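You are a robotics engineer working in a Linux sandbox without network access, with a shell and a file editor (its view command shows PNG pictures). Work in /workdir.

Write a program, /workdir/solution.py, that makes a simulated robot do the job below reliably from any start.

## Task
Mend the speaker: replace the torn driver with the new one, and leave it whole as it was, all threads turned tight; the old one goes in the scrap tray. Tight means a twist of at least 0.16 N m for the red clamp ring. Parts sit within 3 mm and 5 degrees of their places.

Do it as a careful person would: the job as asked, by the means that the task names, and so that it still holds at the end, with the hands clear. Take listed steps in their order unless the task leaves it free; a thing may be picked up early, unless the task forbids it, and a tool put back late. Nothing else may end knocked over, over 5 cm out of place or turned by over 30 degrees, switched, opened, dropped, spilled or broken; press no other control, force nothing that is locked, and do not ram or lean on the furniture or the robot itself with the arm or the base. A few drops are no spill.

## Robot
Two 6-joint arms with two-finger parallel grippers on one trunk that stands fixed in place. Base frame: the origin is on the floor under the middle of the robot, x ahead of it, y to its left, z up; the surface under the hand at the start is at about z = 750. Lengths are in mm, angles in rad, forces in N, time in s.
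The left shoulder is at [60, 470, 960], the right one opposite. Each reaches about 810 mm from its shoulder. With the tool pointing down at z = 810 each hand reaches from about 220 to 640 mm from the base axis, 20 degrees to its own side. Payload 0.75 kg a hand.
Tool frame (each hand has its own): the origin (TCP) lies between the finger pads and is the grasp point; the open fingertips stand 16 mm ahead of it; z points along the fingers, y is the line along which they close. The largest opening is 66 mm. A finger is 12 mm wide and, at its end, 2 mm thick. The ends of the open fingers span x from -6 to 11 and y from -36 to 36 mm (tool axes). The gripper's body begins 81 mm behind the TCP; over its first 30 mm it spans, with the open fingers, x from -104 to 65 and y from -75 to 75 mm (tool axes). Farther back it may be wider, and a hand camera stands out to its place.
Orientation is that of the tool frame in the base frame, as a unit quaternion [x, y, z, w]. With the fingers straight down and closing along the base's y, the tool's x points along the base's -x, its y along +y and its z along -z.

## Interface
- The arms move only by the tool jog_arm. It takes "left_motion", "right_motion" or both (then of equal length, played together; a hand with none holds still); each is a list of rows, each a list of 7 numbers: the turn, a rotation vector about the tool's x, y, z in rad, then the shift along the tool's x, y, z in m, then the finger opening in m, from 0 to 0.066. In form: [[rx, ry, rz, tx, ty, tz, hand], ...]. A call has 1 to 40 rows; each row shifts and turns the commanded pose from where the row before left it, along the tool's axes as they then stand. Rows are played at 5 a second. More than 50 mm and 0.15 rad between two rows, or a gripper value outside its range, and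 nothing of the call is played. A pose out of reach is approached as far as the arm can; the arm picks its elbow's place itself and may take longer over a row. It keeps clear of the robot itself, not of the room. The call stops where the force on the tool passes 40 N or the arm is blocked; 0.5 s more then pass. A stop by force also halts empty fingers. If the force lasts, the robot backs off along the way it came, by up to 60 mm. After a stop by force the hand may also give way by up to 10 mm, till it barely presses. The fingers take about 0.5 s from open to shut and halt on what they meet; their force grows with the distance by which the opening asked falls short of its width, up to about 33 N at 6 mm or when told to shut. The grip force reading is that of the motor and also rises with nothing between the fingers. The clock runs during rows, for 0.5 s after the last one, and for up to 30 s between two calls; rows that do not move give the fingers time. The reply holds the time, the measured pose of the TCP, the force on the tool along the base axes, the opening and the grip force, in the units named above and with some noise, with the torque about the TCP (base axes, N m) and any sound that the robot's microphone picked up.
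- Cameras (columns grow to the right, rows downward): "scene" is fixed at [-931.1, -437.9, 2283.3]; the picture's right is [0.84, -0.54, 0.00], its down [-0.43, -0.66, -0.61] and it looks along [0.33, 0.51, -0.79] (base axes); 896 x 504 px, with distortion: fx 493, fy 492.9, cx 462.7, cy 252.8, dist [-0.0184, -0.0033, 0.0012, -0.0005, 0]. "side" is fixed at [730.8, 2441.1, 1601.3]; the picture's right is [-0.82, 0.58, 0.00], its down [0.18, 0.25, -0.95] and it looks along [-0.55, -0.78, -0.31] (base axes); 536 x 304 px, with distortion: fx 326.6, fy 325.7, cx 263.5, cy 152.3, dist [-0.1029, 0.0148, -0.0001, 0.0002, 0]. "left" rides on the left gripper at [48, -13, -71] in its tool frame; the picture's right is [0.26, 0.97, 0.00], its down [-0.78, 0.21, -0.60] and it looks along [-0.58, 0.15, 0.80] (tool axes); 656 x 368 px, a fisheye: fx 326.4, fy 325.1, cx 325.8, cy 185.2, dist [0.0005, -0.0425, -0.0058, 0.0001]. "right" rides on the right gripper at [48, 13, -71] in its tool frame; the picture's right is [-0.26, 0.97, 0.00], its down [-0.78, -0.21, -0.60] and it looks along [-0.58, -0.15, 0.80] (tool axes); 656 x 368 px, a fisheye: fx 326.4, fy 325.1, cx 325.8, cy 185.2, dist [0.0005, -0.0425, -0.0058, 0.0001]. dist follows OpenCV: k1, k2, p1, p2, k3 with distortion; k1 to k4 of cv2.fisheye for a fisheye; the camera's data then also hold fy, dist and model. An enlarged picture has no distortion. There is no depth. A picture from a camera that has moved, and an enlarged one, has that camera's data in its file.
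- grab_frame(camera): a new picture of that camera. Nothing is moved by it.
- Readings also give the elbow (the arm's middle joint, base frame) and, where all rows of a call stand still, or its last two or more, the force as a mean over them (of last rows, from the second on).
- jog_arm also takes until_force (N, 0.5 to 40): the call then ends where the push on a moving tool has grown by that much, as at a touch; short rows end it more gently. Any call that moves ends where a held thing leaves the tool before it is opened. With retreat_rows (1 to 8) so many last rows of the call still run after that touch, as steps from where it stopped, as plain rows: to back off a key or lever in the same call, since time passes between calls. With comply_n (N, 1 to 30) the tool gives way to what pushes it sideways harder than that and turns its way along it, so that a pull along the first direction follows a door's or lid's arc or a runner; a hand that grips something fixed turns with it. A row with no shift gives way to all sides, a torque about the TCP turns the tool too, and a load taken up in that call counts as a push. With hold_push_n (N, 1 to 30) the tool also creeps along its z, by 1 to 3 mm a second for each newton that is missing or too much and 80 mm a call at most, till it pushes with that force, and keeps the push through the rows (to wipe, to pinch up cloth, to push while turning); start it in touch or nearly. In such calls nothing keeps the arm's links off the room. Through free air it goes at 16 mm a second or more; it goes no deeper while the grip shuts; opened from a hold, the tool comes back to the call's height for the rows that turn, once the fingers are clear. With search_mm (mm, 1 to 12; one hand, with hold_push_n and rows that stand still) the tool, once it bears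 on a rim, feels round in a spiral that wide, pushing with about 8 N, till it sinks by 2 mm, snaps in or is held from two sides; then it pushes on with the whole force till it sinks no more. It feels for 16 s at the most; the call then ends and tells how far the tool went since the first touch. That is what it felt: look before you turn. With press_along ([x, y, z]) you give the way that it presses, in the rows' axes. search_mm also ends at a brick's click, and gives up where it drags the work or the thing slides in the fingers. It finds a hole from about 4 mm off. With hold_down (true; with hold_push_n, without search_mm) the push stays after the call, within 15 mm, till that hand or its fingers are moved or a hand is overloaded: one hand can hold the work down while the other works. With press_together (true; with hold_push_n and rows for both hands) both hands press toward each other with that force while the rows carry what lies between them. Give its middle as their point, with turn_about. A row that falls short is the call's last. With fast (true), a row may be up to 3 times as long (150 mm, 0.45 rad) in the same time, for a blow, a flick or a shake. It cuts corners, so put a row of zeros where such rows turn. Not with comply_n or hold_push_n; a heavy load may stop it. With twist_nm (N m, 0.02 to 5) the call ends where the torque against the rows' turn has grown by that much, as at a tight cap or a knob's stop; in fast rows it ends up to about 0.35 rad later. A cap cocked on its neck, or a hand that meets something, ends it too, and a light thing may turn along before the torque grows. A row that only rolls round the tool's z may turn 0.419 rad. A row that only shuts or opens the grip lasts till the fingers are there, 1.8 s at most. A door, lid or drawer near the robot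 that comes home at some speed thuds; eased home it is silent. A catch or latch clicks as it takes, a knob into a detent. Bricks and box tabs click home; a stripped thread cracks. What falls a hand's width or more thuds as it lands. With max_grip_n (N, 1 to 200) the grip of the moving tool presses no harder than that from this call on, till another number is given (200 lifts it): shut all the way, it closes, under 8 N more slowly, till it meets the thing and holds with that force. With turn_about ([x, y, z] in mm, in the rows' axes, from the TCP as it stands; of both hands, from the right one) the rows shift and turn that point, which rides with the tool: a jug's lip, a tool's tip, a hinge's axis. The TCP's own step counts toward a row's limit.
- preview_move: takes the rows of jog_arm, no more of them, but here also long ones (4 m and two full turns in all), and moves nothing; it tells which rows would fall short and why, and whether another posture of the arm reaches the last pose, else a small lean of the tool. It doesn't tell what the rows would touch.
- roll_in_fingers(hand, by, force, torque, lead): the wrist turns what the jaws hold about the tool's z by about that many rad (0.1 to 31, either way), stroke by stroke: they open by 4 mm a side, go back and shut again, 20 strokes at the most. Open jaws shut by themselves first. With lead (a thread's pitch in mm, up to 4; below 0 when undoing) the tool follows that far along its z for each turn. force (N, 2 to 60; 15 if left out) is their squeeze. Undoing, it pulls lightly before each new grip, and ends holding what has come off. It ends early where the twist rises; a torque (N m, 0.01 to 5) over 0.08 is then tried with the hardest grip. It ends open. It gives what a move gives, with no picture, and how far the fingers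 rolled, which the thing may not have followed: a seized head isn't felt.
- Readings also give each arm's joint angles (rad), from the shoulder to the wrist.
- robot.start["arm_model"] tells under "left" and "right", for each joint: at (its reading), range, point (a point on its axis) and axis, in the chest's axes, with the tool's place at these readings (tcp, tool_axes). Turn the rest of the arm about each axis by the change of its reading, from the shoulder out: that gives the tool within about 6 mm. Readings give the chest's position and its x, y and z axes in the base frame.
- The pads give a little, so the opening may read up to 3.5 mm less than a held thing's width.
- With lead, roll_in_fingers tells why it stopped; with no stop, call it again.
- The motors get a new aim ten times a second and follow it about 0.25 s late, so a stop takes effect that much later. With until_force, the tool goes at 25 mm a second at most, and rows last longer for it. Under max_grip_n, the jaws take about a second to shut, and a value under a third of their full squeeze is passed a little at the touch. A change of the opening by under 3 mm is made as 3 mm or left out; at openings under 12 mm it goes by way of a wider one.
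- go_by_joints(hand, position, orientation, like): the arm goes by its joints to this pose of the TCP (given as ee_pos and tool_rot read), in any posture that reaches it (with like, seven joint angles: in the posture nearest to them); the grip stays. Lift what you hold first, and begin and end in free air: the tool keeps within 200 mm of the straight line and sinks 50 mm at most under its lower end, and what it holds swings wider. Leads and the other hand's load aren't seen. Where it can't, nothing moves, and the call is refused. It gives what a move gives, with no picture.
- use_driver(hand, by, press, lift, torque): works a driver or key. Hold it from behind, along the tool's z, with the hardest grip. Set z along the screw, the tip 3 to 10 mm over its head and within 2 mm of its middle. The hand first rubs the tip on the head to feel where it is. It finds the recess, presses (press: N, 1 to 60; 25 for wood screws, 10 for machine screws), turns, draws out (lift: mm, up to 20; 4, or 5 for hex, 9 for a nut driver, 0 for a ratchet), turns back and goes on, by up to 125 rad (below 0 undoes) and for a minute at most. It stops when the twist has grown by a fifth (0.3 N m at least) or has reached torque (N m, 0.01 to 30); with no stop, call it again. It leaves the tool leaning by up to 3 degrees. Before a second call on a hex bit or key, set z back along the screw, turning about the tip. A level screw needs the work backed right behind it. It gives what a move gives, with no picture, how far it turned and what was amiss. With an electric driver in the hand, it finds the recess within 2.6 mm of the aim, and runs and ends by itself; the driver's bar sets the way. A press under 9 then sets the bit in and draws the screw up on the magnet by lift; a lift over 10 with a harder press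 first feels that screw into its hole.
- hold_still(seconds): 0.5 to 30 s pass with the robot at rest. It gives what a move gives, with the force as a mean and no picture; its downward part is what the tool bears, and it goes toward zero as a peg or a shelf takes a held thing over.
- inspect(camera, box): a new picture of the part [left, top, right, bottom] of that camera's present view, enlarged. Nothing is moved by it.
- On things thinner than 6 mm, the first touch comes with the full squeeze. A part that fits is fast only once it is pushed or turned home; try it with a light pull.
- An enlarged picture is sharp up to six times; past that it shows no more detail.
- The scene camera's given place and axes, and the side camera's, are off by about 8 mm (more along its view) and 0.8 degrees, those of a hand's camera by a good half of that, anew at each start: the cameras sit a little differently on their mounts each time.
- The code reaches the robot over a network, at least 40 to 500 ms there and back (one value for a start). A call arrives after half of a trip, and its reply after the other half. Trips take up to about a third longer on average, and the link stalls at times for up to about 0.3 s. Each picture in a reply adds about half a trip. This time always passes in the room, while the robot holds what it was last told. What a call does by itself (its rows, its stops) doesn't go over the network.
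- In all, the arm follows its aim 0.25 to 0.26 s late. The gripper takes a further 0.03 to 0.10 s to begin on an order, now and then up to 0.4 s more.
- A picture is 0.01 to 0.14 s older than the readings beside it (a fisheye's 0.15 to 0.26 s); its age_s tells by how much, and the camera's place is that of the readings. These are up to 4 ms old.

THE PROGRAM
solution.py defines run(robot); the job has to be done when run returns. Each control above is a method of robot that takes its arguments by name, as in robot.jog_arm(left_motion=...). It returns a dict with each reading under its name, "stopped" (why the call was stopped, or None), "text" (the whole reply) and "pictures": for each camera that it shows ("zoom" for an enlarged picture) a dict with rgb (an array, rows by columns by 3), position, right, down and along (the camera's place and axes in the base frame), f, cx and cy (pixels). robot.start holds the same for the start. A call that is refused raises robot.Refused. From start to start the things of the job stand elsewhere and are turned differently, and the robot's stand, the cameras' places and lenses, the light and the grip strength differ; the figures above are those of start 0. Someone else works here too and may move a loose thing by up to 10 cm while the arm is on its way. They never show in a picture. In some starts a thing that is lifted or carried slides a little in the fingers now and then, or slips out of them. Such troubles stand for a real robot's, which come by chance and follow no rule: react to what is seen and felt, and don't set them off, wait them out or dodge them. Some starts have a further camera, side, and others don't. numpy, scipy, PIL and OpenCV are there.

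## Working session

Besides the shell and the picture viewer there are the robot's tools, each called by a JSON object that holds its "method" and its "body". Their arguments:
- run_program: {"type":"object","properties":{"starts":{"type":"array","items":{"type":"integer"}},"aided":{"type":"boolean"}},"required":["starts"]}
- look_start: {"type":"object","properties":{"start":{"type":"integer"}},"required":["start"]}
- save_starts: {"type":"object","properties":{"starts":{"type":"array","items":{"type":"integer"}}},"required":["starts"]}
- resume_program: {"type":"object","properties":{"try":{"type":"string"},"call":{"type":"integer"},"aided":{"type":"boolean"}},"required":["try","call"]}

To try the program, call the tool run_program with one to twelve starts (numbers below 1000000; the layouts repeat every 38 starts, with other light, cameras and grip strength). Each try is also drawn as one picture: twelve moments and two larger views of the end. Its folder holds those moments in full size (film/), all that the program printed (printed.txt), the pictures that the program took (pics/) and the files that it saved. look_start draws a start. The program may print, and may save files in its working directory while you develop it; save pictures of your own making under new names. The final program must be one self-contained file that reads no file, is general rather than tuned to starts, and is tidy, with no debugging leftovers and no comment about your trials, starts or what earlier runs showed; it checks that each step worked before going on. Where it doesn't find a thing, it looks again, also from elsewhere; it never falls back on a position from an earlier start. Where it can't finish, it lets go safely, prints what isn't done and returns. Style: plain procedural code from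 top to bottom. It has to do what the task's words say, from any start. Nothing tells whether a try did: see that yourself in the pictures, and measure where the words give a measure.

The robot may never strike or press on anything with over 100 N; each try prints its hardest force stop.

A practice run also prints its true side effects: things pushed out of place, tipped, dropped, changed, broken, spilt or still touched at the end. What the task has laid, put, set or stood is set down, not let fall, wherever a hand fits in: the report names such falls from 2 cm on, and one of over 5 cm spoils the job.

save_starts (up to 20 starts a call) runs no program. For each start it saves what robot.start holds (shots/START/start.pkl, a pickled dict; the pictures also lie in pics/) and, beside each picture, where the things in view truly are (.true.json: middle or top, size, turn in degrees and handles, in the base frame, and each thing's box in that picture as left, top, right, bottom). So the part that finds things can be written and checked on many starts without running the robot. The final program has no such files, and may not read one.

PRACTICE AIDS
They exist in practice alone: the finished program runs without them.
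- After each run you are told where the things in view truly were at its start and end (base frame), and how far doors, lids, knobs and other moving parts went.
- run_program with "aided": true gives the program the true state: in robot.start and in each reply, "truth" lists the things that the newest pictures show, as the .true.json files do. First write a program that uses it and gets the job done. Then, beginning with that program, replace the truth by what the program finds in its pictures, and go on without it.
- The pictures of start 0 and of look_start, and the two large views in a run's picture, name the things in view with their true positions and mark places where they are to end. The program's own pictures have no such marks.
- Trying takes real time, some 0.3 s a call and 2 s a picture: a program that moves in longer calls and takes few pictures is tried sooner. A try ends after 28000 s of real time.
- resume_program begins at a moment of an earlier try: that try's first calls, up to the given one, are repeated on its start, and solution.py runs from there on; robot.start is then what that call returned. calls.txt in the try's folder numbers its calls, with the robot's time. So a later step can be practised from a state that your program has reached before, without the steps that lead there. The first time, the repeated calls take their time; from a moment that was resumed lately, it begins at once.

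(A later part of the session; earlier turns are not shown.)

```bash
cd /workdir && cat src/e_plan.py
```

```text
# ---------------------------------------------------------------- planning

CELLS = np.mgrid[AREA[0]:AREA[1]:4, AREA[2]:AREA[3]:4, MAT:MAT + 1][..., 0].transpose(1, 2, 0)
LEANS = (0.0, 0.3, 0.6)
DEPTH = {"speaker": 35, "housing": 10, "grille": 13, "ring": 11, "old driver": 6.5, "new driver": 6.5}  # of the fingertips
ALONG = {"speaker": (0, -14, 14), "housing": (0, -14, 14), "grille": (0, -20, 20, -36, 36)}  # where a box may be taken
OPENING = {"speaker": 66, "housing": 66, "grille": 66, "ring": 60, "old driver": 54, "new driver": 54}


def footprint(name, T, margin):
    """The map's cells under a thing."""
    x, y = np.abs(put(inv(T), CELLS)[..., :2]).transpose(2, 0, 1)
    a, b = HALF[name]
    return np.hypot(x, y) < a + margin if name in ROUND else np.hypot(np.maximum(x - a, 0), np.maximum(y - b, 0)) < margin


def map_mat(pictures):
    """Note where the teal mat is bare. What a known thing hides is taken to be bare, too."""
    seen, bare = np.zeros((2, *CELLS.shape[:2]))
    for picture in pictures:
        picture = dict(picture, hidden=picture["hidden"].copy())
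        for name, T in PLACE.items():
            cover(picture, put(inv(eye(picture)) @ T, corners(name) * [1 + 4 / HALF[name][0], 1 + 4 / HALF[name][1], 1]))
        uv = pixels(picture, put(inv(eye(picture)), CELLS.reshape(-1, 3))).reshape(*CELLS.shape[:2], 2)
        shows = ~unseen(picture, uv) * (1 if calibrated(picture["hand"]) else 0.1)
        seen += shows
        bare += shows * teal(sample(picture["soft"], uv))
    bare = (bare > 0.25 * seen).astype(np.uint8)
    _, patches, sizes, _ = cv2.connectedComponentsWithStats(bare)
    mat = np.argwhere(patches == 1 + np.argmax(sizes[1:, cv2.CC_STAT_AREA]))[:, ::-1].astype(np.int32)
    within = cv2.fillConvexPoly(np.zeros_like(bare), cv2.convexHull(mat), 1)
    ROBOT["bare"] = cv2.morphologyEx(within * (bare | (seen == 0)), cv2.MORPH_CLOSE, np.ones((2, 2))) > 0


def relief(*ignored):
    """How high things stand above the mat, cell by cell; what is not bare mat counts as a low obstacle."""
    heights = np.where(ROBOT["bare"], 0.0, 10.0)
    for name, T in PLACE.items():
        if name not in ignored:
            top = T[2, 3] - MAT + (10 if name == "housing" else 0)
            heights = np.maximum(heights, footprint(name, T, 2) * top)
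    return cv2.dilate(heights, np.ones((3, 3)))


def height_under(heights, points):
    cells = np.clip(np.round((points[..., :2] - CELLS[0, 0, :2]) / 4).astype(int), 0, np.array(heights.shape) - 1)
    return heights[cells[..., 0], cells[..., 1]]


def hand_points(opening):
    """Points on the parts of the hand that come lowest, in the tool's axes."""
    half, points = opening / 2, []
    for a, b in (((-3, half, 16), (-12, half + 3, -14)), ((10, half, 16), (14, half + 3, -14)),
                 ((-3, half + 3, 16), (-33, half + 35, -55)), ((10, half + 3, 16), (28, half + 35, -55)),
                 ((55, 0, -74), (55, 24, -74)), ((65, 0, -88), (65, 24, -88)), ((25, 0, -81), (25, 75, -81))):
        points += list(np.linspace(a, b, 8))
    return np.vstack([points, np.multiply(points, [1, -1, 1])])


def workable(hand, T, opening, heights):
    """Whether the hand can come down to this pose from above without meeting anything."""
    if not (easy(hand, T) and easy(hand, aloft(T))):
        return False
    points = put(T, hand_points(opening))
    return (points[:, 2] > MAT + height_under(heights, points) + 2).all()


def grasp_pose(name, T, turn, lean, along=0.0, depth=None):
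    """The tool's pose that has the fingertips at the sides of a thing; turn is from its long axis."""
    tips = put(T, [along, 0, -(depth or DEPTH[name])])
    return tool(tips, yaw_of(T) + turn, lean) @ shift(0 if name == "ring" else -3, 0, -16)


def turns(hand, name, T):
    """The ways round in which a hand may take a thing, the handiest first."""
    ahead = bearing(hand, T) - yaw_of(T)
    if name in ROUND:
        return [ahead + extra for extra in (0, 0.4, -0.4, 0.8, -0.8, 1.2, -1.2)]
    return sorted((turn for turn in (0, np.pi) if abs(wrap(turn - ahead)) < 2.4), key=lambda turn: abs(wrap(turn - ahead)))


def on_mat(name, T):
    return T[2, 3] < MAT + HEIGHT[name] + 3.5


def ways_to_take(hand, name, T, lean, along, heights):
    """The turns at which a hand can take or leave a thing at this pose; a seat has room round it."""
    return [turn for turn in turns(hand, name, T)
            if workable(hand, grasp_pose(name, T, turn, lean, along), OPENING[name], heights * on_mat(name, T))]


def direct_leg(name, source, target, leans, heights, alongs=(0,)):
    """How one hand brings a thing from source to target: (hand, (turn, lean, along), target), or None."""
    hands = sorted(HANDS, key=lambda hand: stretch(hand, tool(target[:3, 3], 0)))
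    for along, lean, hand in product(alongs, leans, hands):
        ends = ways_to_take(hand, name, target, lean, along, heights)
        for turn in ways_to_take(hand, name, source, lean, along, heights) if ends else ():
            if name in ROUND:
                return hand, (turn, lean, along), target @ upright(0, 0, 0, ends[0] - turn)
            if turn in ends:
                return hand, (turn, lean, along), target
    return None


def scatter(T):
    """Where a thing may come to stand that is set down at this pose."""
    return (shift(x, y, 0) @ T @ upright(0, 0, 0, turn) for x, y, turn in ((4, 4, 0.04), (4, -4, -0.04), (-3, 0, 0)))


def next_leg(name, target, leans):
    """The first leg of a thing's way to a target and whether it is the last, or None; else it ends on the bare mat."""
    source, heights, alongs = PLACE[name], relief(name), ALONG.get(name, (0,))
    first_leans = LEANS if on_mat(name, source) else LEANS[:1]
    leg = direct_leg(name, source, target, [lean for lean in leans if lean in first_leans], heights, alongs[:3])
    if leg:
        return leg, True
    if not direct_leg(name, source, source, first_leans, heights, alongs):
        return None
    fallback = None
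    for spot in free_spots(name, between(source, target, 0.5)):
        leg = direct_leg(name, spot, target, leans, heights) and direct_leg(name, source, spot, first_leans, heights, alongs)
        if leg and all(direct_leg(name, T, target, leans, heights) for T in scatter(spot)):
            return leg, False
        fallback = fallback or leg
    return fallback and (fallback, False)


def free_spots(name, near):
    """Poses at which a thing can stand on bare mat: the roomy ones first, and of these the nearest."""
    room = cv2.distanceTransform((relief(name) == 0).astype(np.uint8), cv2.DIST_L2, 5) * 4
    middles = CELLS[:80:3, ::3].reshape(-1, 3)
    a, b = HALF[name]
    core = corners(name) * [1 - 8 / a, 1 - 8 / b, 0]
    core = np.vstack([core, core / 2])
    spots = []
    for swivel in [0] if name in ROUND else np.arange(-1.2, 1.21, 0.15):
        yaw = yaw_of(near) + swivel
        margin = height_under(room, middles[:, None] + put(upright(0, 0, 0, yaw), core)).min(1) - 8
        cost = np.linalg.norm(middles[:, :2] - near[:2, 3], axis=1) + 70 * abs(swivel) + 6 * np.maximum(0, 25 - margin)
        spots += [(c, x, y, yaw) for c, (x, y, _) in zip(cost[margin > 6], middles[margin > 6])]
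    for _, x, y, yaw in sorted(spots):
        yield upright(x, y, MAT + HEIGHT[name], yaw)


def worker_for(speaker, spare=0):
    """The hand that best reaches the boss and the middle of a speaker from straight above, or None."""
    def strain(hand):
        return max(stretch(hand, tool((*put(speaker, [x, 0, 0])[:2], TRAVEL), 0)) for x in (0, BOSS))

    hand = min(HANDS, key=strain)
    return hand if strain(hand) < REACH - spare else None


def pull_poses(speaker, puller):
    """Both hands lean apart along the speaker: one on the grille, the other below it on the housing."""
    end = SIDE[puller] * np.sign(speaker[1, 0])
    turn = np.pi * (end > 0)
    return {puller: grasp_pose("speaker", speaker, turn, 0.8, 2 * end, 12),
            OTHER[puller]: grasp_pose("speaker", speaker, turn + np.pi, 0.85, -12 * end, 40)}


def puller_for(speaker, heights):
    """The hand that pulls the grille off a speaker at this pose, or None if the job cannot be done there."""
    worker = worker_for(speaker, 10)
    for puller in (worker, OTHER[worker]) if worker else ():
        if all(workable(hand, T, 66, heights) for hand, T in pull_poses(speaker, puller).items()):
            return puller
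    return None


def work_spot(name):
    """The nearest pose at which the speaker or its housing is in comfortable reach."""
    heights = relief(name)
    for spare in (55, 35, 10):
        for spot in free_spots(name, PLACE[name]):
            if all(worker_for(T, spare) and (name == "housing" or puller_for(T, heights)) for T in scatter(spot)):
                return spot
    raise RuntimeError("there is no room to work on the speaker")


def relay_spots():
    """Where the drivers are yet to be handed from one arm to the other."""
    legs = [next_leg(name, seat_of(name), leans) for name, leans in (("old driver", LEANS), ("new driver", LEANS[:1]))
            if name in PLACE and SEAT[name][0] in PLACE]
    return [leg[2] for leg, last in filter(None, legs) if not last]


def spot_aside(hand):
    """Where the hand can leave what it holds: if possible out of the way, and one leg from the housing."""
    name, grasp, heights = ARM[hand]["holds"], ARM[hand]["grasp"], relief()
    relays, best, least = relay_spots(), None, np.inf
    for spot in free_spots(name, held(hand)):
        flaws = 2 * any((np.abs(gap_between(spot, T)[:2]) < np.add(HALF[name], 45)).all() for T in relays)
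        if flaws < least and workable(hand, spot @ inv(grasp), OPENING[name], heights):
            flaws += name in SEAT and not all(direct_leg(name, T, seat_of(name), LEANS[:1], heights) for T in scatter(spot))
            if flaws < least:
                best, least = spot, flaws
            if least == 0:
                break
    if best is None:
        raise RuntimeError("there is no room to put the %s down" % name)
    return best
```

```bash
cd /workdir && cat src/f_job.py
```

```text
# ---------------------------------------------------------------- taking and laying

def has_moved(name, before):
    gap = gap_between(before, PLACE[name])
    return np.linalg.norm(gap[:3]) > 15 or abs(gap[5]) > 0.15


def find(hand, name, heading=None):
    """Look at a thing where it should stand. If it stands elsewhere, the step has to be planned anew."""
    before = PLACE[name]
    if not look_at(hand, name, heading):
        locate(name)
    if has_moved(name, before):
        raise Mishap("the %s has moved" % name)


def confirm(hand, name, picture=None, sure=0.0):
    """Measure a thing anew from where the hand is; a match below sure only tells that it is still there."""
    before = PLACE[name]
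    match = see(hand, name, picture)
    if not match or has_moved(name, before):
        raise Mishap("the %s is not where it was" % name)
    if match < sure:
        note(name, before)


def shut(hand, name):
    if abs(grip(hand, 0) - WIDTH[name]) > 2.5:
        raise Mishap("the fingers missed the %s" % name)
    ARM[hand]["grips"] = name


def come_round(hand, goal, above):
    """Line the open fingers up this far above a grasp and lower them to it."""
    move(hand, raised(goal, above), step=8)
    settle(hand, raised(goal, above), 1.2, 4)
    move(hand, goal, step=4, free=False)
    if where(hand)[2, 3] > goal[2, 3] + 6:
        raise Mishap("the fingers came down on something")
    settle(hand, goal, 0.9, 2)


def reach_for(hand, name, way):
    """Bring the open fingers to the sides of a thing."""
    def goal():
        return grasp_pose(name, PLACE[name], *way)

    ARM[hand]["opening"] = OPENING[name]
    find(hand, name, yaw_of(PLACE[name]) + way[0])
    travel(hand, raised(goal(), DEPTH[name] + 25))
    confirm(hand, name, None, 0.7 if name in ROUND else 0.85)
    come_round(hand, goal(), DEPTH[name] + 9)


def note_grasp(hand, name):
    riders = {rider: inv(PLACE[name]) @ PLACE[rider] for rider in PLACE if lies_on(rider, name)}
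    for rider in riders:
        del PLACE[rider]
    grasp = inv(where(hand)) @ PLACE.pop(name)
    grasp[1, 3] = 0
    ARM[hand].update(holds=name, grasp=grasp, riders=riders)
    ROBOT["fallen"].discard(name)
    see_held(hand)


def note_release(hand, T):
    arm = ARM[hand]
    PLACE[arm["holds"]], arm["holds"] = T, None
    PLACE.update({rider: T @ seat for rider, seat in arm["riders"].items()})


def holding_at(hand, T):
    """The tool's pose that has the held thing at this pose."""
    return T @ inv(ARM[hand]["grasp"])


def carry(hand, target):
    """Bring the held thing over a pose, low, but clear of all that stands on the way."""
    arm, start, heights = ARM[hand], held(hand), relief()
    points = np.vstack([corners(arm["holds"]) * [size, size, 1] for size in (0.4, 0.8, 1.15)]
                       + [put(inv(arm["grasp"]), hand_points(arm["width"]))])
    length = max(distance(start, target), 60 * abs(wrap(yaw_of(target) - yaw_of(start))))
    way = [level(between(start, target, s)) for s in np.linspace(0, 1, int(length / 10) + 2)]
    clear = MAT + 10 + np.array([(height_under(heights, put(T, points)) - points[:, 2]).max() for T in way])
    steps = np.abs(np.arange(len(way))[:, None] - np.arange(len(way)))
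    tops = (clear - 7 * np.maximum(0, steps - 2)).max(1)
    if start[2, 3] < tops[0] - 3:
        move(hand, raised(where(hand), tops[0] - start[2, 3]), step=5, free=False)
    move(hand, *[holding_at(hand, raised(T, top - T[2, 3])) for T, top in zip(way[1:], tops[1:])], step=15)


def let_go(hand):
    name = ARM[hand]["holds"]
    note_release(hand, level(held(hand)))
    relax(hand)
    grip(hand, OPENING[name])
    move(hand, raised(where(hand), DEPTH[name] + 12), step=4)


def set_down(hand, spot):
    """Stand the held thing on the mat, or in the tray."""
    name = ARM[hand]["holds"]
    carry(hand, spot)
    see_held(hand)
    move(hand, holding_at(hand, raised(spot, 8)), step=5)
    move(hand, holding_at(hand, raised(spot, -7)), step=2.5, free=False)
    if held(hand)[2, 3] > spot[2, 3] + 5:
        raise Mishap("something lies where the %s was to stand" % name)
    let_go(hand)


def target_of(hand):
    """The seat of the held part; a round one keeps the turn that suits the arm."""
    name = ARM[hand]["holds"]
    seat, T = seat_of(name), held(hand)
    return upright(*seat[:3, 3], yaw_of(T) + wrap(bearing(hand, seat) - bearing(hand, T))) if name in ROUND else seat


def fit_in(hand, entry, rest):
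    """Lower the held part into its seat. It meets that at the height entry above it and comes to lie at rest."""
    name = ARM[hand]["holds"]
    for x, y in ((0, 0), (0, 0), (1.3, 0), (-1.3, 0), (0, 1.2), (0, -1.2)):
        carry(hand, target_of(hand))
        picture = photo(hand)
        see_held(hand, picture)
        if name in ROUND:
            confirm(hand, "housing", picture, 0.85)
        target = target_of(hand) @ shift(x, y, 0)
        thread_through(hand, holding_at(hand, raised(target, entry)), entry - rest + 6)
        if held(hand)[2, 3] < target[2, 3] + (entry + rest) / 2:
            return
    raise Mishap("the %s does not go in" % name)


def plan(name, target, leans):
    way = next_leg(name, target, leans)
    if not way:
        for other in [other for other, T in PLACE.items() if other == name or on_mat(other, T)]:
            look_for(other)
        raise Mishap("no hand can bring the %s to its place" % name)
    return way


def fetch(name, leans, target=None):
    """Take a thing with a hand that reaches the target, or its seat, handing it on by way of the mat if need be."""
    for _ in range(4):
        (hand, way, stop), last = plan(name, seat_of(name) if target is None else target, leans)
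        if last and target is None:
            find(hand, SEAT[name][0], yaw_of(stop) + way[0])
            if name == "grille":
                travel(hand, raised(grasp_pose(name, seat_of(name), *way), 25))
                confirm(hand, "housing", None, 0.85)
        reach_for(hand, name, way)
        shut(hand, name)
        note_grasp(hand, name)
        if last:
            return hand
        set_down(hand, stop)
    raise Mishap("the %s cannot be brought within reach" % name)


def is_seated(name, within):
    return name in PLACE and (np.abs(gap_between(seat_of(name), PLACE[name])[:3]) < within).all()


def check_seated(hand, name, within):
    """See that a part lies in its seat."""
    host = SEAT[name][0]
    for turn in (0, 0.6):
        if not look_at(hand, host, bearing(hand, PLACE[host]) + turn):
            locate(host)
        if see(hand, name) and is_seated(name, within):
            return
    locate(name)
    raise Mishap("the %s does not lie in its place" % name)


def take_stock(name):
    """See where a thing that slipped out has landed, and whether the housing has stayed put."""
    ROBOT["fallen"].add(name)
    look_for(name)
    if name == "grille" and is_seated(name, (10, 10, 14)):
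        note_closed()
    elif "housing" in PLACE and name not in ("housing", "grille"):
        place = PLACE.pop(name)
        look_for("housing")
        PLACE[name] = place
    if name in PLACE and on_mat(name, PLACE[name]):
        ROBOT["fallen"].discard(name)


def note_closed():
    PLACE["speaker"] = PLACE.pop("grille")
    for name in ("housing", "ring", "old driver", "new driver"):
        if name in PLACE and distance(PLACE[name], PLACE["speaker"]) < 35:
            del PLACE[name]


def clear_hands():
    """Put down what the hands hold, open them and take them out of the way. Looks for what has slipped out."""
    lost = []
    for hand in sorted(HANDS, key=lambda hand: -where(hand)[2, 3]):
        arm = ARM[hand]
        name = arm["holds"]
        if name and not arm["grips"]:
            lost.append(name)
            note_release(hand, upright(*held(hand)[:2, 3], MAT + HEIGHT[name], yaw_of(held(hand))))
        if not arm["holds"] and not arm["parked"]:
            arm["grips"] = None
            relax(hand)
            if arm["width"] > 25:
                grip(hand, min(66, arm["width"] + 18))
            move(hand, aloft(where(hand)), step=8, free=False)
            arm["opening"] = 66
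            park(hand)
    for hand in HANDS:
        if ARM[hand]["holds"]:
            set_down(hand, spot_aside(hand))
            park(hand)
    for name in lost:
        take_stock(name)


# ---------------------------------------------------------------- the ring's thread

STROKE = 2.7   # the wrist rolls this far either way
FREE = 4.8     # the ring rests this far above its seat where its thread begins
PITCH = 1.5


def regrip_ring(hand, angle, way):
    """Open the fingers round the ring on the boss, roll to this angle and grip it anew, ready to turn it that way."""
    arm = ARM[hand]
    relax(hand)
    if arm["opening"] == 0:
        grip(hand, 55)
    leads = []
    for goal in (angle - 0.1 * way, angle):
        roll(hand, goal, 0.35)
        leads.append(arm["order"][5] - arm["q"][5])
    arm["play"][5] = sorted(leads)
    confirm(hand, "ring")
    T = where(hand)
    settle(hand, grasp_pose("ring", PLACE["ring"], np.arctan2(-T[0, 1], T[1, 1]) - yaw_of(PLACE["ring"]), 0), 1.0)
    shut(hand, "ring")


def twist(hand):
    """The torque that the wrist's roll bears, beyond its friction."""
    arm = ARM[hand]
    lead = arm["order"][5] - arm["q"][5]
    return abs(lead - np.clip(lead, *arm["play"][5])) * STIFFNESS[5]


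def housing_turn(hand):
    """By how much the housing has turned on the mat since it was last seen."""
    before = PLACE["housing"]
    see(hand, "housing")
    return wrap(yaw_of(PLACE["housing"]) - yaw_of(before))


def lifts_off(hand):
    """Try whether the gripped ring comes away without the housing."""
    start, housing, ring = where(hand), PLACE["housing"], PLACE["ring"]
    move(hand, raised(start, 10), step=2, free=False)
    picture = photo(hand)
    PLACE["ring"] = raised(ring, where(hand)[2, 3] - start[2, 3])
    see(hand, "ring", picture)
    top = PLACE.pop("ring")
    see(hand, "housing", picture)
    PLACE["ring"] = top
    if top[2, 3] > seat_of("ring")[2, 3] + FREE + 3.5:
        return True
    move(hand, start, step=2, free=False)
    note("housing", housing)
    PLACE["ring"] = ring
    return False


def loosen(hand):
    """Break the gripped ring loose. Pressing down keeps the housing from turning along."""
    for force in (12, 17, 23):
        bear_down(hand, force)
        roll(hand, rolled(hand) + 0.7, 0.07)
        if abs(housing_turn(hand)) < 0.1 and twist(hand) < 0.15:
            return
    raise Mishap("the ring does not come loose")


def unscrew(hand):
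    """Undo the ring and lift it off."""
    enough = 2 * np.pi * FREE / PITCH
    regrip_ring(hand, 0 if ROBOT["undone"] > enough else -STROKE, 1)
    for stroke in range(8):
        if ROBOT["undone"] > enough and lifts_off(hand):
            note_grasp(hand, "ring")
            move(hand, raised(where(hand), 18), step=4, free=False)
            roll(hand, 0, 0.3)
            return
        if stroke:
            regrip_ring(hand, -STROKE, 1)
        start = rolled(hand)
        if stroke == 0:
            loosen(hand)
        bear_down(hand, 3)
        roll(hand, STROKE, 0.3)
        ROBOT["undone"] += rolled(hand) - start
    raise Mishap("the ring does not come off")


def tighten(hand):
    """Under a firm press, wind the wrist on in small steps. Tells whether the ring took the full twist."""
    regrip_ring(hand, min(STROKE, rolled(hand) + 1.5), -1)
    bear_down(hand, 15)
    twists = [0.0]
    for count in range(1, 37):
        roll(hand, ARM[hand]["order"][5] * roll_sense(hand) - (0.02 if twists[-1] > 0.3 else 0.04), 0.025)
        twists.append(twist(hand))
        if min(twists[-2:]) > 0.34 or count > 16 and np.mean(twists[-14:]) > 0.22:
            return True
        if count > 12 and np.mean(twists[-12:]) < 0.05:
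            break
    return False


def screw_on(hand):
    """Run the gripped ring down its thread and turn it tight."""
    quick = 2 * np.pi * (min(FREE, PLACE["ring"][2, 3] - seat_of("ring")[2, 3]) / PITCH - 0.9)
    for stroke in range(10):
        if stroke:
            regrip_ring(hand, STROKE, -1)
        bear_down(hand, 6)
        start = rolled(hand)
        stopped = quick > 0 and roll(hand, max(-STROKE, start - quick), 0.25, twist_nm=0.15)["stopped"]
        quick -= start - rolled(hand)
        if not stopped and rolled(hand) > 0.1 - STROKE:
            quick = 0
            stopped = roll(hand, -STROKE, 0.08, twist_nm=0.08)["stopped"]
        if stopped and tighten(hand):
            return
    raise Mishap("the ring does not get tight")


# ---------------------------------------------------------------- the steps
# Each step does what is left of it, so that it can be begun anew after a mishap.

def bring(name, target):
    hand = fetch(name, LEANS, target)
    set_down(hand, target)
    find(hand, name)


def housing_hand():
    """The hand that works on the housing, which is first brought within its reach if need be."""
    if not worker_for(PLACE["housing"]):
        bring("housing", work_spot("housing"))
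    hand = worker_for(PLACE["housing"])
    if not hand:
        raise Mishap("the housing is out of reach")
    return hand


def pull_grille():
    """Hold the housing down with one hand and pull the grille off with the other. Gives that hand."""
    if not (worker_for(PLACE["speaker"], 30) and puller_for(PLACE["speaker"], relief("speaker"))):
        bring("speaker", work_spot("speaker"))
        calibrate()
    puller = puller_for(PLACE["speaker"], relief("speaker"))
    if not puller:
        raise Mishap("the speaker is not within reach of both hands")
    holder = OTHER[puller]
    find(holder, "speaker")
    for hand, above in ((holder, 48), (puller, 20)):
        ARM[hand]["opening"] = 66
        travel(hand, raised(pull_poses(PLACE["speaker"], puller)[hand] @ shift(0, 0, -70), 25))
        confirm(hand, "speaker", None, 0.8)
        come_round(hand, pull_poses(PLACE["speaker"], puller)[hand], above)
        shut(hand, "speaker")
    grasp = inv(where(puller)) @ PLACE["speaker"]
    start = {hand: where(hand) for hand in HANDS}
    for lift in [*range(4, 37, 4), 12, 30, 38, 44, 12, 40, 50]:
        move(puller, raised(start[puller], lift), step=2, free=False)
        rise = {hand: where(hand)[2, 3] - start[hand][2, 3] for hand in HANDS}
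        if rise[puller] - rise[holder] > 7:
            break
    else:
        raise Mishap("the grille does not come off")
    PLACE["housing"] = raised(PLACE.pop("speaker"), -HEIGHT["grille"])
    PLACE["old driver"], PLACE["ring"] = seat_of("new driver"), seat_of("ring")
    ARM[puller].update(holds="grille", grasp=grasp, riders={})
    away = start[puller][:3, 2] * [-1, -1, 0]
    up = raised(start[puller], 31)
    move(puller, up, step=4, free=False)
    move(puller, shift(*70 * away / np.linalg.norm(away)) @ up, step=8)
    relax(holder)
    grip(holder, 66)
    move(holder, raised(where(holder), 45), step=5)
    park(holder)
    see_held(puller)
    return puller


def put_aside(name):
    """Take a part that has come to lie on the housing off it."""
    if not on_mat(name, PLACE[name]):
        hand = fetch(name, LEANS, PLACE[name])
        set_down(hand, spot_aside(hand))


def remove_grille():
    if "speaker" in PLACE:
        hand = pull_grille()
        set_down(hand, spot_aside(hand))
    put_aside("grille")


def remove_ring():
    if is_seated("ring", (3, 3, FREE + 3)):
        hand = housing_hand()
        find(hand, "housing")
        reach_for(hand, "ring", (turns(hand, "ring", PLACE["ring"])[0], 0))
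        unscrew(hand)
        set_down(hand, spot_aside(hand))
    put_aside("ring")


def scrap_old_driver():
    if not is_seated("old driver", (36, 26, 12)):
        hand = fetch("old driver", LEANS)
        carry(hand, target_of(hand))
        confirm(hand, "tray")
        set_down(hand, target_of(hand))
        check_seated(hand, "old driver", (36, 26, 12))


def insert_new_driver():
    if not is_seated("new driver", (2, 2, 2.5)):
        housing_hand()
        hand = fetch("new driver", LEANS[:1])
        fit_in(hand, 15, 0)
        let_go(hand)
        check_seated(hand, "new driver", (2, 2, 2.5))


def refit_ring():
    hand = housing_hand()
    if is_seated("ring", (3, 3, FREE + 3)):
        find(hand, "housing")
        reach_for(hand, "ring", (turns(hand, "ring", PLACE["ring"])[0], 0))
        shut(hand, "ring")
    else:
        hand = fetch("ring", LEANS[:1])
        fit_in(hand, 15.5, FREE)
        note_release(hand, level(held(hand)))
    screw_on(hand)
    relax(hand)
    grip(hand, 55)
    move(hand, raised(where(hand), 25), step=4)
    check_seated(hand, "ring", (2, 2, 1.5))


def press_on(hand):
    """Press the grille down until it snaps on."""
    for force in (10, 16, 22, 28):
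        bear_down(hand, force)
        if latched():
            break


def refit_grille():
    housing_hand()
    hand = fetch("grille", LEANS[:1])
    ROBOT["heard"] = "pop"
    for _ in range(3):
        fit_in(hand, 8, 2)
        press_on(hand)
        if latched():
            let_go(hand)
            return note_closed()
    raise Mishap("the grille does not snap on")


def return_speaker():
    """Stand the speaker where it stood at first, and see that its grille is still fast."""
    home = ROBOT["home"]
    look_for("speaker")
    if distance(PLACE["speaker"], home) > 25 or abs(wrap(yaw_of(PLACE["speaker"]) - yaw_of(home))) > 0.25:
        bring("speaker", home)
    if not latched():
        (hand, way, _), _ = plan("speaker", PLACE["speaker"], LEANS)
        touch = grasp_pose("speaker", PLACE["speaker"], *way, depth=2)
        ARM[hand]["opening"] = 40
        travel(hand, raised(touch, 15))
        move(hand, touch, step=3, free=False)
        press_on(hand)
    if not latched():
        raise Mishap("the grille has come loose")


def attempt(step):
    for tries in range(10):
        try:
            if tries:
                clear_hands()
            return step()
        except Mishap as mishap:
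            print("Once more:", mishap)
    raise RuntimeError("ten attempts have failed")


def run(robot):
    set_up(robot)
    steps = {"look over the mat": survey,
             "take the grille off": remove_grille,
             "take the clamp ring off": remove_ring,
             "put the torn driver in the scrap tray": scrap_old_driver,
             "put the new driver in": insert_new_driver,
             "screw the clamp ring tight": refit_ring,
             "press the grille on": refit_grille,
             "put the speaker back": return_speaker,
             "clear the hands": clear_hands}
    for k, step in enumerate(steps.values()):
        try:
            attempt(step)
        except (RuntimeError, robot.Refused) as reason:
            print("Stopped: %s. Not done: %s." % (reason, ", ".join(list(steps)[k:])))
            try:
                attempt(clear_hands)
            except (RuntimeError, robot.Refused) as reason:
                print("The hands are not clear: %s." % reason)
            return
    print("The speaker is mended.")
```

```bash
cd /workdir && cat dev.py && cat ed.py && cat view.py && cat last.sh
```

```text
# ---- development helpers
import pickle, traceback
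np.set_printoptions(precision=2, suppress=True, linewidth=200)
LOGF = []; REC = []
def say(*a):
    LOGF.append(' '.join(str(x) for x in a))
def truth(name):
    return ROBOT.get('truth', {}).get(name)
def spy(robot):
    class R:
        Refused = robot.Refused
        start = robot.start
        def __getattr__(s, n):
            def f(**k):
                r = getattr(robot, n)(**k); ROBOT['calls'] = ROBOT.get('calls', 0) + 1
                for t in r.get('truth') or []: ROBOT.setdefault('truth', {})[t['name']] = t
                if 'left_force' in r: REC.append({'call': ROBOT['calls'], 'n': n, 'order': {h: ARM[h]['order'].copy() for h in HANDS}, **{k: v for k, v in r.items() if k not in ('pictures', 'text')}})
                extra = [l for l in r['text'].split('\n') if not l.startswith(('left', 'right', 'chest', 'time', 'taken')) and 'of its own' not in l]
                if extra or r['stopped']: say('   #%d' % ROBOT['calls'], n, r['stopped'], extra)
                return r
            return f
    return R()
def state(tag, h, goal=None):
    r = ROBOT['reply']; T = where(h); a = ARM[h]
    e = '' if goal is None else 'err %s %s' % (T[:3, 3] - goal[:3, 3], np.degrees(rotvec(T[:3, :3] @ goal[:3, :3].T)))
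    say('#%d' % ROBOT.get('calls', 0), tag, h[0], T[:3, 3].round(1), e, 'lead', ((a['order'] - a['q']) * 1000).round().astype(int), 'F', r[h + '_force'], 'T', r[h + '_torque'], 'w', r[h + '_finger_gap'], r[h + '_finger_force'])
def tell(*names):
    for n, t in ROBOT.get('truth', {}).items():
        if any(k in n for k in names): say('      ', n, t.get('centre'), t.get('yaw'), 'tilt', t.get('tilt'), t.get('foot_top_z'), t.get('size'))
def draw(p, res, name, sc=1):
    im = cv2.resize(p['rgb'][:, :, ::-1].copy(), None, fx=sc, fy=sc, interpolation=cv2.INTER_CUBIC)
    for u in (pixels(p, put(res['pose'], res['outline'][:, :3])) + 0.5) * sc - 0.5:
        if abs(u).max() < 5000: cv2.circle(im, (int(u[0] * 16), int(u[1] * 16)), 10, (0, 255, 255), -1, cv2.LINE_AA, 4)
    cv2.imwrite(name, im)
KEEP = []
def keep(tag, p):
    KEEP.append(dict({k: v for k, v in p.items() if k not in ('soft',)}, tag=tag, eye=eye(p), toolpose=where(p['hand']), mount=ARM[p['hand']]['mount'], width=ARM[p['hand']]['width'], truth=dict(ROBOT.get('truth', {})), call=ROBOT.get('calls')))
    return p
def save_state(name):
    pickle.dump((ARM, PLACE, {k: v for k, v in ROBOT.items() if k not in ('robot', 'reply')}), open(name, 'wb'))
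def checkpoint():
    save_state('cp%d.pkl' % ROBOT['calls']); say('CHECKPOINT', ROBOT['calls'])
def restore(robot, path):
    A, P, R = pickle.load(open('/workdir/runs/' + path, 'rb')); ARM.update(A); PLACE.update(P); ROBOT.update(R); ROBOT['robot'] = robot
def wrap_run(job):
    def run(robot):
        try:
            job(spy(robot))
        except Exception:
            __builtins__["print"](traceback.format_exc()[-300:]) if isinstance(__builtins__, dict) else __builtins__.print(traceback.format_exc()[-300:]); say(traceback.format_exc())
        open('log.txt', 'w').write('\n'.join(LOGF) + '\n'); pickle.dump(KEEP, open('keep.pkl', 'wb')); pickle.dump(REC, open('rec.pkl', 'wb')); save_state('state.pkl')
    return run

TRUE_NAME = {'speaker': 'grey speaker grille', 'grille': 'grey speaker grille', 'housing': 'black speaker housing', 'ring': 'red clamp ring', 'old driver': 'torn driver', 'new driver': 'new driver', 'tray': 'scrap tray'}
def versus(name):
    t = truth(TRUE_NAME[name]); T = PLACE.get(name)
    if t is None or T is None: return ''
    return 'true %s top %s yaw %s tilt %s | err %s %.1f' % (t['centre'], t.get('foot_top_z'), t.get('yaw'), t.get('tilt'), T[:2, 3] - t['centre'][:2], np.degrees(wrap(2 * (yaw_of(T) - np.radians(t.get('yaw') or 0))) / 2))
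def trace(fname, show=None):
    f = globals()[fname]
    def g(*a, **k):
        r = f(*a, **k)
        if show: show(r, *a, **k)
        return r
    globals()[fname] = g
def brief(x):
    if isinstance(x, np.ndarray) and x.shape == (4, 4): return '[%.1f %.1f %.1f y%.0f]' % (*x[:3, 3], np.degrees(yaw_of(x)))
    if isinstance(x, dict): return '{}'
    if isinstance(x, (list, tuple)): return '(' + ','.join(brief(y) for y in x[:4]) + ')'
    if isinstance(x, float): return '%.2f' % x
    if isinstance(x, np.ndarray) and x.size > 8: return 'arr'
    return str(x)
DEPTH_ = [0]
def nest(fname):
    f = globals()[fname]
    def g(*a, **k):
        say('#%d t%.0f' % (ROBOT.get('calls', 0), ROBOT.get('reply', {}).get('time', 0)), '>' * (DEPTH_[0] + 1), fname, *[brief(x) for x in a], *['%s=%s' % (n, brief(v)) for n, v in k.items()]); DEPTH_[0] += 1
        try: r = f(*a, **k)
        finally: DEPTH_[0] -= 1
        if r is not None: say('#%d' % ROBOT.get('calls', 0), '<' * (DEPTH_[0] + 1), fname, '=', brief(r))
        return r
    globals()[fname] = g
trace('photo', lambda r, hand: keep('p', r))
def _d(r, picture, name, guess=None, within=0):
    if KEEP and np.array_equal(KEEP[-1]['q'], picture['q']): KEEP[-1].setdefault('dets', []).append((name, None if r is None else (r['pose'], r['outline'])))
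    say('      detect', name, 'pic', len(KEEP) - 1, None if r is None else '%.2f %.2f %s' % (r['match'], r['shown'], brief(r['place'])), '' if r is None or guess is None else 'moved %s' % gap_between(guess, r['place'])[:3])
trace('detect', _d)
trace('see', lambda r, hand, name, *a, **k: say('      see', name, r, versus(name)))
trace('find_mount', lambda r, p: say('mount', r))
def sub(path, old, new):
    path='/workdir/src/'+path if '/' not in path else path
    s=open(path).read()
    assert s.count(old)==1, (path, s.count(old), old[:70])
    open(path,'w').write(s.replace(old,new))
def swap(path, name, new):
    "replace a top-level function"
    import re
    path='/workdir/src/'+path
    s=open(path).read()
    m=re.search(r'^def %s\(.*?(?=^\S|\Z)(?<=\n)' % name + '', s[s.index('def %s('%name):].replace('def %s('%name,'def %s('%name,1), re.S|re.M) if False else None
    a=s.index('\ndef %s('%name)+1
    m=re.search(r'\n\n\n(?=\S)', s[a:])
    b=a+m.end() if m else len(s)
    new=new.strip('\n')
    open(path,'w').write(s[:a]+(new+('\n\n\n' if m else '\n') if new else '')+s[b:])
import sys,pickle,cv2,numpy as np
exec(open('/workdir/src/a_geom.py').read()); exec(open('/workdir/src/c_vis.py').read())
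d=sys.argv[1]; K=pickle.load(open(d+'/keep.pkl','rb')); cols=int(sys.argv[2]); sc=float(sys.argv[3]); tags=[]
for t in sys.argv[4:]:
    tags+= [str(i) for i in range(int(t.split('-')[0]),int(t.split('-')[1])+1)] if '-' in t else [t]
ims=[]
for i,p in enumerate(K):
    if not tags or p['tag'] in tags or str(i) in tags:
        im=cv2.resize(p['rgb'][:,:,::-1].copy(),None,fx=sc,fy=sc,interpolation=cv2.INTER_CUBIC); cv2.putText(im,'%d %s #%s %s'%(i,p['hand'],p['call'],[(n,r is not None) for n,r in p.get('dets',[])]),(3,14),0,0.45,(0,255,255),1)
        for n,r in p.get('dets',[]):
            if r is not None:
                for u in (pixels(p,put(r[0],r[1][::2,:3]))+0.5)*sc-0.5:
                    if abs(u).max()<5000: cv2.circle(im,(int(u[0]*16),int(u[1]*16)),8,(0,255,0),-1,cv2.LINE_AA,4)
        ims.append(im)
H=max(i.shape[0] for i in ims); W=max(i.shape[1] for i in ims)
rows=[]
for r in range(0,len(ims),cols):
    h=max(i.shape[0] for i in ims[r:r+cols]); row=np.zeros((h,W*cols,3),np.uint8)
    for k,i in enumerate(ims[r:r+cols]): row[:i.shape[0],k*W:k*W+i.shape[1]]=i
    rows.append(row)
cv2.imwrite('/tmp/m.png',np.vstack(rows))
#!/bin/sh
# prints the newest run folder of a start
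ls -d runs/*_start$1 runs/*_start$1_* 2>/dev/null | sort | tail -1
```

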